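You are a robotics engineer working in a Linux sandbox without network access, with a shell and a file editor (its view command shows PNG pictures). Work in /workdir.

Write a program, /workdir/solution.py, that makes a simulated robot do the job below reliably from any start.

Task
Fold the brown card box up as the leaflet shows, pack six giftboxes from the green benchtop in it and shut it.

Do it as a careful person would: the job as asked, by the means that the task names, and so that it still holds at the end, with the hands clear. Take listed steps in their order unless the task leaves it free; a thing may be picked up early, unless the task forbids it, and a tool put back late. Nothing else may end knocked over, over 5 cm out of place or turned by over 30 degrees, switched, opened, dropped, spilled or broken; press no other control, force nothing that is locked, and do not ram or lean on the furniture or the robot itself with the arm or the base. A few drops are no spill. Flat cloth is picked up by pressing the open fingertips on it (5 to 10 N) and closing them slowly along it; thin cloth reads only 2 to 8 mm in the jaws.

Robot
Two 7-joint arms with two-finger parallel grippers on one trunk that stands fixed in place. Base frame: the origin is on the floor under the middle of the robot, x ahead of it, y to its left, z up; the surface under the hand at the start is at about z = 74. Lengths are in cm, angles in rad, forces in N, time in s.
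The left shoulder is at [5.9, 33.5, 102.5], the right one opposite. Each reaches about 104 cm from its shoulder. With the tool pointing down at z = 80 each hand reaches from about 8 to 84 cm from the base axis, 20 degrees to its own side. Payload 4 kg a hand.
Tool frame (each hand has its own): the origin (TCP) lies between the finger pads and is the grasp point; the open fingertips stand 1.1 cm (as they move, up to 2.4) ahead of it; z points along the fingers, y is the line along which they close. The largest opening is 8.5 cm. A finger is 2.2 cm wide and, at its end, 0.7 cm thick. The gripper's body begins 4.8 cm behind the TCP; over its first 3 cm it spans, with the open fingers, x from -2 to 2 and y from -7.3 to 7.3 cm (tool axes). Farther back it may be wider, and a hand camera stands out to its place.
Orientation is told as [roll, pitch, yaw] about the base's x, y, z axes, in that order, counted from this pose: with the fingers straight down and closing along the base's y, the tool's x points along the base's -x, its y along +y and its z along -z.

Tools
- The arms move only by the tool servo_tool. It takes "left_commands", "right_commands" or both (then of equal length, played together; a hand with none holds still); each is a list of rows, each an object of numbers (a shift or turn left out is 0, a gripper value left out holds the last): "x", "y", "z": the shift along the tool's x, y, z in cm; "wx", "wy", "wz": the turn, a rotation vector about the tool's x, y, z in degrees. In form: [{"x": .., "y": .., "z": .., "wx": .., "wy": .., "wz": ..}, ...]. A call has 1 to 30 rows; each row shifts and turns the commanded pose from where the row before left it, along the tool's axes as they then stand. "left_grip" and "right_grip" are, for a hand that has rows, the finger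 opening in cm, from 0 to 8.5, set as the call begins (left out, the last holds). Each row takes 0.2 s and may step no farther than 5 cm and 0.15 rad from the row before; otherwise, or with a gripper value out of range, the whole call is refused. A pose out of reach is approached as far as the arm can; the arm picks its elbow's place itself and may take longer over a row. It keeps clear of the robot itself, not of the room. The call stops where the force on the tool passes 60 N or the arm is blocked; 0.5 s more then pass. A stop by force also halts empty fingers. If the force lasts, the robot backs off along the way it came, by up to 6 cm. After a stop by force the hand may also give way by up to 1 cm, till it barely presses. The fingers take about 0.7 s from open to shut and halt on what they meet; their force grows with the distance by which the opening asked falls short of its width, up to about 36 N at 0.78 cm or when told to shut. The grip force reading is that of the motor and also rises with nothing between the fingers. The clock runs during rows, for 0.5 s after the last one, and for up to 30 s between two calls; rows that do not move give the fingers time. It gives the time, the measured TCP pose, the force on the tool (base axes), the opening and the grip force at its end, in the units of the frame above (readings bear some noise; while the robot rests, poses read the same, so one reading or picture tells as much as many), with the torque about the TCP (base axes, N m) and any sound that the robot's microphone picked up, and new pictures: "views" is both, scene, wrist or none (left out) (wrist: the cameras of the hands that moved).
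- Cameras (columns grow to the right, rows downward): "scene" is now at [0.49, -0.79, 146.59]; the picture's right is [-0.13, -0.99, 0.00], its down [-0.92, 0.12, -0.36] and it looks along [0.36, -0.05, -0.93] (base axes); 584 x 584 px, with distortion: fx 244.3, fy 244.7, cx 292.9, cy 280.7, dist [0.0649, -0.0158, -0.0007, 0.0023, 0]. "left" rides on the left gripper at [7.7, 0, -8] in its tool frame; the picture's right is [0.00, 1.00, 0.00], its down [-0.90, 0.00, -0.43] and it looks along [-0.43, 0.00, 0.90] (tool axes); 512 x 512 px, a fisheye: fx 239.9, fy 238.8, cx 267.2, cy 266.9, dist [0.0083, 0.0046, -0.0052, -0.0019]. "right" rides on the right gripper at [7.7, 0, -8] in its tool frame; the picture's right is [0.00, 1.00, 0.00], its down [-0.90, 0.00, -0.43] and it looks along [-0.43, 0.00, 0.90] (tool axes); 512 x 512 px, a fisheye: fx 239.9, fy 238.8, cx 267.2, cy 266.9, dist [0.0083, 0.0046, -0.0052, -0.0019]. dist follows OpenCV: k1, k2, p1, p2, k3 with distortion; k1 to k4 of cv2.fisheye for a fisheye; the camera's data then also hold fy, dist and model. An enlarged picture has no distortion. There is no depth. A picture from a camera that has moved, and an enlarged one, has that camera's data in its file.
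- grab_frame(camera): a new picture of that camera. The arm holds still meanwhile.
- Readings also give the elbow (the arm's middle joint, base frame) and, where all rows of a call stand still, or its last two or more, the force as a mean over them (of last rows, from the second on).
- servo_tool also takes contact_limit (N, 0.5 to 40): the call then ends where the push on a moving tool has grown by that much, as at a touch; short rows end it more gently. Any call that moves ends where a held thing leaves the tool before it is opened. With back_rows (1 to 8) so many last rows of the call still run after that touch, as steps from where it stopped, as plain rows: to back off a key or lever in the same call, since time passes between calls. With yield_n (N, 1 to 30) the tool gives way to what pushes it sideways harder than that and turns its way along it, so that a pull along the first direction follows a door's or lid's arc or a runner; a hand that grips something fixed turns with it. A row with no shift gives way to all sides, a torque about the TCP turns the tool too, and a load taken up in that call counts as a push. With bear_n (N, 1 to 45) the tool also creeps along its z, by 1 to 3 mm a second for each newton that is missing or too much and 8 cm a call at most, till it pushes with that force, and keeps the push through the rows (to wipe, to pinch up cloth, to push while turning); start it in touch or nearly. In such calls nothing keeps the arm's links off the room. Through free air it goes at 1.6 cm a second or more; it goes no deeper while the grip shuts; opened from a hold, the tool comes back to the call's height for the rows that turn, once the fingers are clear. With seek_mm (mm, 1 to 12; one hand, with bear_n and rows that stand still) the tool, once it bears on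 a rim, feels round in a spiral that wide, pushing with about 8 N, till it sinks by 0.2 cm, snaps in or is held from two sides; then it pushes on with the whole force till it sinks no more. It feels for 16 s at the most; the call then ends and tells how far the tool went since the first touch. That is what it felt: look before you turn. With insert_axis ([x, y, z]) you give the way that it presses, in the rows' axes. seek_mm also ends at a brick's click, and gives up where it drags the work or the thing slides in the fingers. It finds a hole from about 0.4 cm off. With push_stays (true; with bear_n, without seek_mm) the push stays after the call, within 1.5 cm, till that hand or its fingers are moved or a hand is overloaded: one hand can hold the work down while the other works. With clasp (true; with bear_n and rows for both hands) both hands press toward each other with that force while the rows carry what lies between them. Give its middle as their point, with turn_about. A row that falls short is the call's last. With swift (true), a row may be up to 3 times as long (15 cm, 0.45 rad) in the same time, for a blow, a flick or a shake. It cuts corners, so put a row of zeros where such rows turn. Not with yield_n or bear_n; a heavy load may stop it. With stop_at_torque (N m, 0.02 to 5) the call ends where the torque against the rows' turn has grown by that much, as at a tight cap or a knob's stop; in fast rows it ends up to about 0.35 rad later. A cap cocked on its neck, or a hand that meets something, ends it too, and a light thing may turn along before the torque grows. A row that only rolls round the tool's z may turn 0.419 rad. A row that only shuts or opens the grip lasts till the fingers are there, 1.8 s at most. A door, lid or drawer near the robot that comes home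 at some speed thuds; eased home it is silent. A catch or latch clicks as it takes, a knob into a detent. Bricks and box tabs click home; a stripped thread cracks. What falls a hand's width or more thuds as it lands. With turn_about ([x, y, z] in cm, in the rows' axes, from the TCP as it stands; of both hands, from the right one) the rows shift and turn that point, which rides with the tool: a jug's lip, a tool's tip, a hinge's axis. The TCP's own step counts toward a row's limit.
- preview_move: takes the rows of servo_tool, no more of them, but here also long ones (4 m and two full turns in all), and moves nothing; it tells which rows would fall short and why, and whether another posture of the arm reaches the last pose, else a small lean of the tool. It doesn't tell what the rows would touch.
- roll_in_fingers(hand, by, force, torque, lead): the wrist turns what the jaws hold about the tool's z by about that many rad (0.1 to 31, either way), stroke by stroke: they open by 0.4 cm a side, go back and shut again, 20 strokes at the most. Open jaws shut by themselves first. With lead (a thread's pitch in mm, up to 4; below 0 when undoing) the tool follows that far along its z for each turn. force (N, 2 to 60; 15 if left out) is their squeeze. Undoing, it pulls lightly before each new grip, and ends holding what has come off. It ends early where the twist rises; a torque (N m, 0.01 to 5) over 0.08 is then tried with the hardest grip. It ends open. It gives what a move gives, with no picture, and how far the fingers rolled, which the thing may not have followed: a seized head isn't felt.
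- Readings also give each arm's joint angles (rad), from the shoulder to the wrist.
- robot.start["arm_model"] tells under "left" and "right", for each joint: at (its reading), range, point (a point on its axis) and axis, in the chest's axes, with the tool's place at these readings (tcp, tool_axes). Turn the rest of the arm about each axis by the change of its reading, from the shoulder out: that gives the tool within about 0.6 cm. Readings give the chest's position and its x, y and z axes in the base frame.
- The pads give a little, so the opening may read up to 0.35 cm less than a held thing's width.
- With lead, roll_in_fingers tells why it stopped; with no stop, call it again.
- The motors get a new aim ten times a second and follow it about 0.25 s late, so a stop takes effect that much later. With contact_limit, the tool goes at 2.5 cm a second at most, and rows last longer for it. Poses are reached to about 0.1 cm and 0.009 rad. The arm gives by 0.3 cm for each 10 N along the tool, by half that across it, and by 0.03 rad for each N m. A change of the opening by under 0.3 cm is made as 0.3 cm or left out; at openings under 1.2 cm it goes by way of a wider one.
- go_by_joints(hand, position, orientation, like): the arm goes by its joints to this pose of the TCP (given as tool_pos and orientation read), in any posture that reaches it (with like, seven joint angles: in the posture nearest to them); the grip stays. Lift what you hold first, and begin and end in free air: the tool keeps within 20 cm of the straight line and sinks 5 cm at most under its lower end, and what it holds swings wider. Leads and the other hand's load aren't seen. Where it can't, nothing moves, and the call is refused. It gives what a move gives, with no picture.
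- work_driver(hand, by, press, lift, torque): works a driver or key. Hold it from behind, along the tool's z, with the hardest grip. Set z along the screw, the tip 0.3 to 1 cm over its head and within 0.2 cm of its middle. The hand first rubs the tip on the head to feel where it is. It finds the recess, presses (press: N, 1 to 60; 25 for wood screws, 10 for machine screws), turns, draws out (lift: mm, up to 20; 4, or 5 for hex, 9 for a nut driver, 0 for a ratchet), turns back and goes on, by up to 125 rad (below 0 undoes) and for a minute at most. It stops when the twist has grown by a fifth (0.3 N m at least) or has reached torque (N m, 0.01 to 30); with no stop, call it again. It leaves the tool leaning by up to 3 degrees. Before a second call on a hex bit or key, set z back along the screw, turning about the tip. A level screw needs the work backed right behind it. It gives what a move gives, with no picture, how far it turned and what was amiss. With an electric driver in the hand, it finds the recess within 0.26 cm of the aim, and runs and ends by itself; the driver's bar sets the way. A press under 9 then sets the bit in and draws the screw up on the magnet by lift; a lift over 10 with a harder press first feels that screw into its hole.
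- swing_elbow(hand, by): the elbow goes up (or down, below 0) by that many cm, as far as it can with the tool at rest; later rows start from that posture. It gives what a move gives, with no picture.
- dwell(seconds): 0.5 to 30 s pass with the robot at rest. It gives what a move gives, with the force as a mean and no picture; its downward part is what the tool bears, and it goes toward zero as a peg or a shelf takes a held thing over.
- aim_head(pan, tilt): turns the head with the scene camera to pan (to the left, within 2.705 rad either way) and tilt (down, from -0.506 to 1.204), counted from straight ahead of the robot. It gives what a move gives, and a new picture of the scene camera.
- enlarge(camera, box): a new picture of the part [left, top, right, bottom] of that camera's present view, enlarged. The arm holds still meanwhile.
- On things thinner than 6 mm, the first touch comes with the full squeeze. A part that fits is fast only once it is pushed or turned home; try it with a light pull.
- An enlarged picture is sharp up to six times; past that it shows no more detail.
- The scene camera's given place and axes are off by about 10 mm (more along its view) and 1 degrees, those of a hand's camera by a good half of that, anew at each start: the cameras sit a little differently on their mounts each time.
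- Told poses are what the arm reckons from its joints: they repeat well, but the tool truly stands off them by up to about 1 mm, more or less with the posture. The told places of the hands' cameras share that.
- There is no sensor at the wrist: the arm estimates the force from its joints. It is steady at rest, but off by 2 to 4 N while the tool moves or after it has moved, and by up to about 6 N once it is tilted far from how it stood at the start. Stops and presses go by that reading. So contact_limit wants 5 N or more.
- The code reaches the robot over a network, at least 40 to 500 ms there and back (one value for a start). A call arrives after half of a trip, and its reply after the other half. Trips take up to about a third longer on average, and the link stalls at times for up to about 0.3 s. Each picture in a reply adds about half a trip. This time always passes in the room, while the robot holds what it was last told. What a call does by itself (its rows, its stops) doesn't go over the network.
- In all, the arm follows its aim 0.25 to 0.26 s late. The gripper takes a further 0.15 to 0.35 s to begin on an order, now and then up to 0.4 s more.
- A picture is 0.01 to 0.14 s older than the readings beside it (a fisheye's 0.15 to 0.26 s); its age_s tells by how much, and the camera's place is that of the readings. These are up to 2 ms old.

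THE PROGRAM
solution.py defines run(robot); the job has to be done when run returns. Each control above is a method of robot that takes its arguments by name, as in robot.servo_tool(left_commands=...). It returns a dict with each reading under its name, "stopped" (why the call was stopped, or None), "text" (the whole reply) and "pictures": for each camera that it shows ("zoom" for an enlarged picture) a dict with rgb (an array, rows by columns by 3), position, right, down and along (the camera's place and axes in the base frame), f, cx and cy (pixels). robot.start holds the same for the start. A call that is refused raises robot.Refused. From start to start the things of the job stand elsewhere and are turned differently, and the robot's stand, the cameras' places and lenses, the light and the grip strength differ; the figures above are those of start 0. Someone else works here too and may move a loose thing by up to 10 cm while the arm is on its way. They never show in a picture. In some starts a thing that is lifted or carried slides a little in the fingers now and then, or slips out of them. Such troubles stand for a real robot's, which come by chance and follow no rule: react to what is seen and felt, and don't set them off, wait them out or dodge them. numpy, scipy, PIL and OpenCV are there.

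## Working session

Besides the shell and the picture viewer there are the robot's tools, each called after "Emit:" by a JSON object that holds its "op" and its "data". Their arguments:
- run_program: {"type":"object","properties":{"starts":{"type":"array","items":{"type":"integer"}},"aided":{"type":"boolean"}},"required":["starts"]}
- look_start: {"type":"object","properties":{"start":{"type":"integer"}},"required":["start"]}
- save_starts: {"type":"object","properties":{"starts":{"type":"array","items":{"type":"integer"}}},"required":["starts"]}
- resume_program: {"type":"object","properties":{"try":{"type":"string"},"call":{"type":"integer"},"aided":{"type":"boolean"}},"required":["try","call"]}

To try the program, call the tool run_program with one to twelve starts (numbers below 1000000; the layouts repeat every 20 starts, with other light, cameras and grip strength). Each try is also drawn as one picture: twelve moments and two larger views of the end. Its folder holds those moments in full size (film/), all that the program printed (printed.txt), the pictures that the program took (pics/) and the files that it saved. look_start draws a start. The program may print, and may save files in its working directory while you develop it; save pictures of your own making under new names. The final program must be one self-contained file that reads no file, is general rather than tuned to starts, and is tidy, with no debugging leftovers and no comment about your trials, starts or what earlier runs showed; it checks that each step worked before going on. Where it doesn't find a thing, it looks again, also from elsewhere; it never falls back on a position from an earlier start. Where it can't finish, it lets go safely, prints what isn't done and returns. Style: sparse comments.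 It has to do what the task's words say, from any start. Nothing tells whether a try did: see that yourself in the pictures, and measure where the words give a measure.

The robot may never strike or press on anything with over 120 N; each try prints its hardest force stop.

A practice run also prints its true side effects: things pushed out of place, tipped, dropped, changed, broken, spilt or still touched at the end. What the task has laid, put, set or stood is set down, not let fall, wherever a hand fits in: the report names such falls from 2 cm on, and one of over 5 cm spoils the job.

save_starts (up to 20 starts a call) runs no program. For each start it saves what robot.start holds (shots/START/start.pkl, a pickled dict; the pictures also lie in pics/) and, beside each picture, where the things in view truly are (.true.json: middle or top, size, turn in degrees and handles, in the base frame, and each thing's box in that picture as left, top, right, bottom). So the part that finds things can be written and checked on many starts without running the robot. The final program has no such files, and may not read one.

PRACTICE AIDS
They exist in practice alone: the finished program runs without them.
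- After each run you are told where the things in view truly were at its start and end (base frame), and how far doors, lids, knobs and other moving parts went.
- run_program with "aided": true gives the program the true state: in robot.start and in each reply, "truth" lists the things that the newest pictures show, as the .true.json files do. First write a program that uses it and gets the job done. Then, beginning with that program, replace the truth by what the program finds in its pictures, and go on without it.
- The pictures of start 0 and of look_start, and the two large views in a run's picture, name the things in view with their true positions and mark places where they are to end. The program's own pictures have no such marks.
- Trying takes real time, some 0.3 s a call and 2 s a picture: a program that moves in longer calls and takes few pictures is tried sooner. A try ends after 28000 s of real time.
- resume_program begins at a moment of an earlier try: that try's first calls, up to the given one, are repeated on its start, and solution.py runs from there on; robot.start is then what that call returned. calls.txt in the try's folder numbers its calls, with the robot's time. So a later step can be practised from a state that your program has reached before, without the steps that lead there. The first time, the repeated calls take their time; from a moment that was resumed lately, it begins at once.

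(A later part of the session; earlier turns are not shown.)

View /workdir/runs/087_start413/film.png

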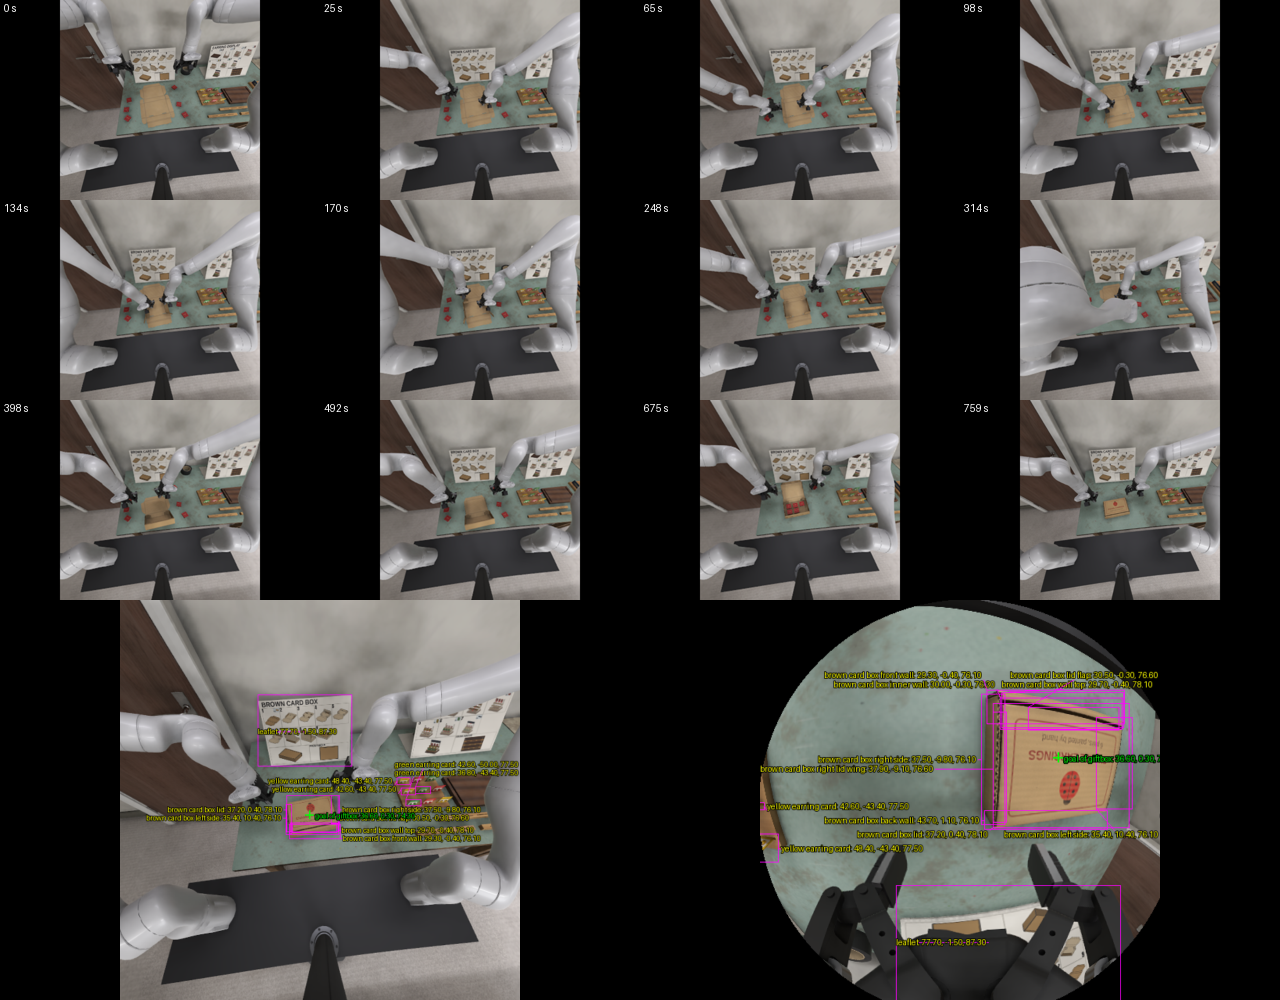

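View /tmp/contents.png

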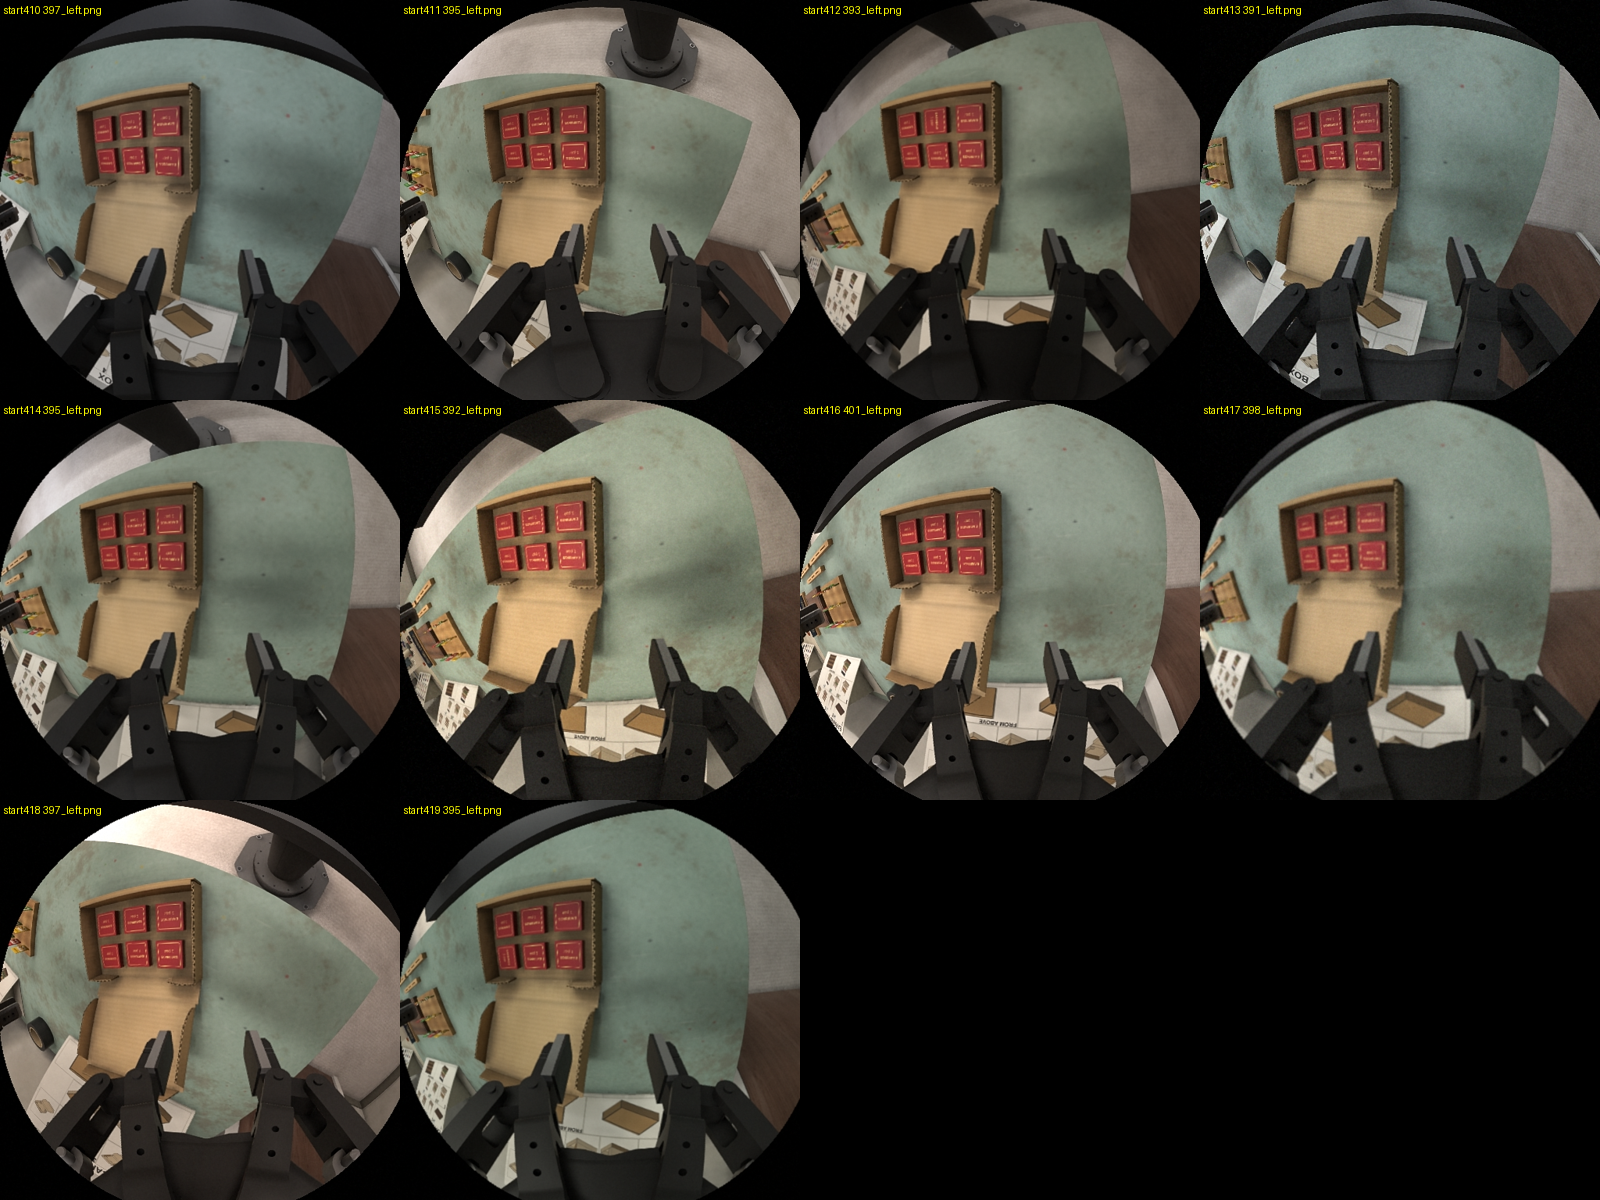

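```bash
cd /workdir && grep -n -i "click\|def \|print(" solution.py | sed -n 1,200p; ls runs/087_start413 runs/087_start413/pics | tail -30
```

```text
31:def vec(*a):
35:def cs(deg):
39:def rot(axis, deg):
43:def rotvec(R):
47:def aim(fwd=0, side=0, yaw=0):
52:def padded(path, count):
56:def tip_length(opening):
60:def stand_off(normal, R):
66:def hand_room(tip, R, opening, points):
78:    def __init__(self, robot):
86:    def tool(self, h):
90:    def resync(self, hands):
93:    def width(self, h):
96:    def force(self, h):
99:    def to_base(self, tip, R, opening=0):
103:    def from_base(self, p, R, opening=0):
106:    def pose(self, h, commanded=False):
109:    def margin(self, h, tip, R):
123:    def leeway(self, paths):
126:    def rank(self, options, paths):
130:    def in_reach(self, paths):
138:    def choose(self, options, paths):
142:    def commands(self, poses):
149:    def rows(self, h, path, step):
159:    def play(self, paths, grip=None, step=4.0, carrying=False, **limits):
181:    def check(self, hands):
182:        def short(h):
191:    def move(self, h, path, grip=None, step=4.0, **options):
194:    def wait(self, seconds):
197:    def untwist(self, h):
208:    def lifted(self, h, z):
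212:    def press(self, h, spot, R, newtons, sideways=0.04):
237:def mirrored(*corners):
241:def slab(corners, low, high):
251:def blank_panels():
282:def panel_frames(box):
290:def box_slabs(box):
295:def gift_slabs(gift):
300:def sample(image, pixels):
307:    def __init__(self, hand, picture, opening):
331:    def count_undersides(self, box):
340:    def project(self, points, state):
348:    def silhouette(self, slabs, state):
355:    def edges(self, slabs, state, layer, reach):
380:def fit(shots, state, model, spread, layer='card', reaches=(14, 7, 4, 3)):
385:    def middles(state):
404:def overlap(shots, state, model, layer='card'):
410:def search(shots, box, far, turns):
428:def settle(shots, box, free):
440:def best_of(shots, boxes):
446:def locate(shots, box, free, far, turns):
450:def ear_angle(shots, box, name):
461:    def darkness(angle):
468:def fit_gift(shots, box, gift, others=(), **spread):
478:def explained(shots, box, gift, others=()):
485:def tumbled(shots, box, flat, others):
503:def spot_gifts(shots, box, slipped, handled, cell=0.3, far=42):
505:    def fall_zone(points):
541:    def own_share(gift):
549:def position(thing):
553:def in_tray(box, points, margin=0):
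557:def apart(a, b, per_degree=0.0):
564:    def __init__(self, robot, arms):
571:    def shot(self, h, reply):
577:    def grab(self):
581:    def explain(self, guess, free, wide):
589:    def track(self, free=(), wide=False, sprung=()):
609:    def calibrate(self, shots, **spread):
617:    def find_gifts(self, shots, missing=False):
625:    def forget(self, gift):
637:    def __init__(self, robot):
646:    def set_frame(self):
650:    def local(self, points):
653:    def place(self, gift):
657:    def clearance(self, spots, gifts):
665:    def outlines(self, gifts):
669:    def headroom(self):
672:    def park(self, hands, u, higher=0):
675:        def perch(h, u, fwd):
683:    def look(self, u, free=(), sprung=()):
697:    def glance(self):
706:    def make_room(self, shots, tips):
713:    def hold(self, h, u, v, fwd=0, newtons=34, height=CARD):
720:    def on_rim(self, h, fwd=0):
723:    def hold_rim(self, h):
728:    def retreat(self):
738:    def view(self, u, v, z, fwd, side, yaw):
743:    def survey(self):
774:    def panel_paths(self, h, u, hinge, length, fwd):
779:        def flat(gap, z, lean=0):
782:        def under(a, r, lean, push=0.0, dz=0.0):
787:        def over(a):
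794:    def raise_panel(self, h, name, places, hinge, length, top):
795:        def paths(u, fwd):
800:        def room(u):
828:    def raise_side(self, h):
832:    def raise_wing(self, h):
837:    def fold_ear(self, h, end, top=160):
838:        def sweep(a, inward, z=0.65):
854:    def fold_ears(self, h):
863:    def tilt_poses(self, holds, motion, back=0.0):
873:    def plan_tilt(self, plans):
875:        def paths(motion, holds):
885:    def take_sides(self, holds, start):
895:    def swing(self, paths):
904:    def tilt(self, plans):
918:    def lift_front(self, top=72):
926:    def front_paths(self, h, limit, side):
928:        def turn(u, lean):
932:        def shut(u, z):
936:        def bend(a):
944:        def pad(u, z, lean, opening=4.2):
951:    def lock_front(self):
952:        def paths(h, limit, side):
1000:            if arms.heard.count('click') < 2:
1004:        if arms.heard.count('click') < 2:
1005:            raise Blocked('the tabs did not click')
1009:    def raise_back(self, top=88, stay=47):
1015:        def plan(goal):
1026:    def lower_tray(self):
1027:        def later(shift, h):
1036:    def flap_crease(self, back, lid=0.0):
1039:    def fold_flap(self):
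1045:        def pinch(h, side, share, gap):
1050:        def paths(h, side):
1074:    def inside(self, gift):
1077:    def others(self, gift):
1080:    def obstacles(self, gift):
1083:    def plan_grasp(self, gift):
1090:        def paths(turn, pitch):
1094:        def free(turn, pitch):
1104:    def merit(self, gift, shift):
1112:    def shove(self, h, gift):
1131:    def drag(self, h, gift):
1152:    def pack_one(self, gift, attempt, replan=True):
1186:    def carry(self, h, R, held, slot, depth):
1202:    def set_down(self, h, depth):
1209:    def astray(self):
1211:        def needs_moving(gift):
1220:    def pack(self):
1243:    def clamp(self, h, rise, gap=0.0):
1248:    def shut_reach(self, h, fwd=20):
1252:    def tuck_flap(self, h, fwd):
1257:        def behind(a):
1262:        def on_crease(rise):
1265:        def on_flap(rise, bend):
1302:    def shut(self):
1320:    def steps(self):
1339:    def amiss(self, u, goal, sprung):
1347:    def ensure(self, action, u, goal, sprung=()):
1362:def run(robot):
1373:        print(f'Not done ({trouble}):', ', '.join(step[0] for step in steps))
368_right.json
368_right.png
373_left.json
373_left.png
374_right.json
374_right.png
377_left.json
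377_left.png
378_right.json
378_right.png
385_left.json
385_left.png
386_right.json
386_right.png
391_left.json
391_left.png
392_right.json
392_right.png
394_left.json
394_left.png
395_right.json
395_right.png
398_left.json
398_left.png
399_right.json
399_right.png
425_left.json
425_left.png
426_right.json
426_right.png
```

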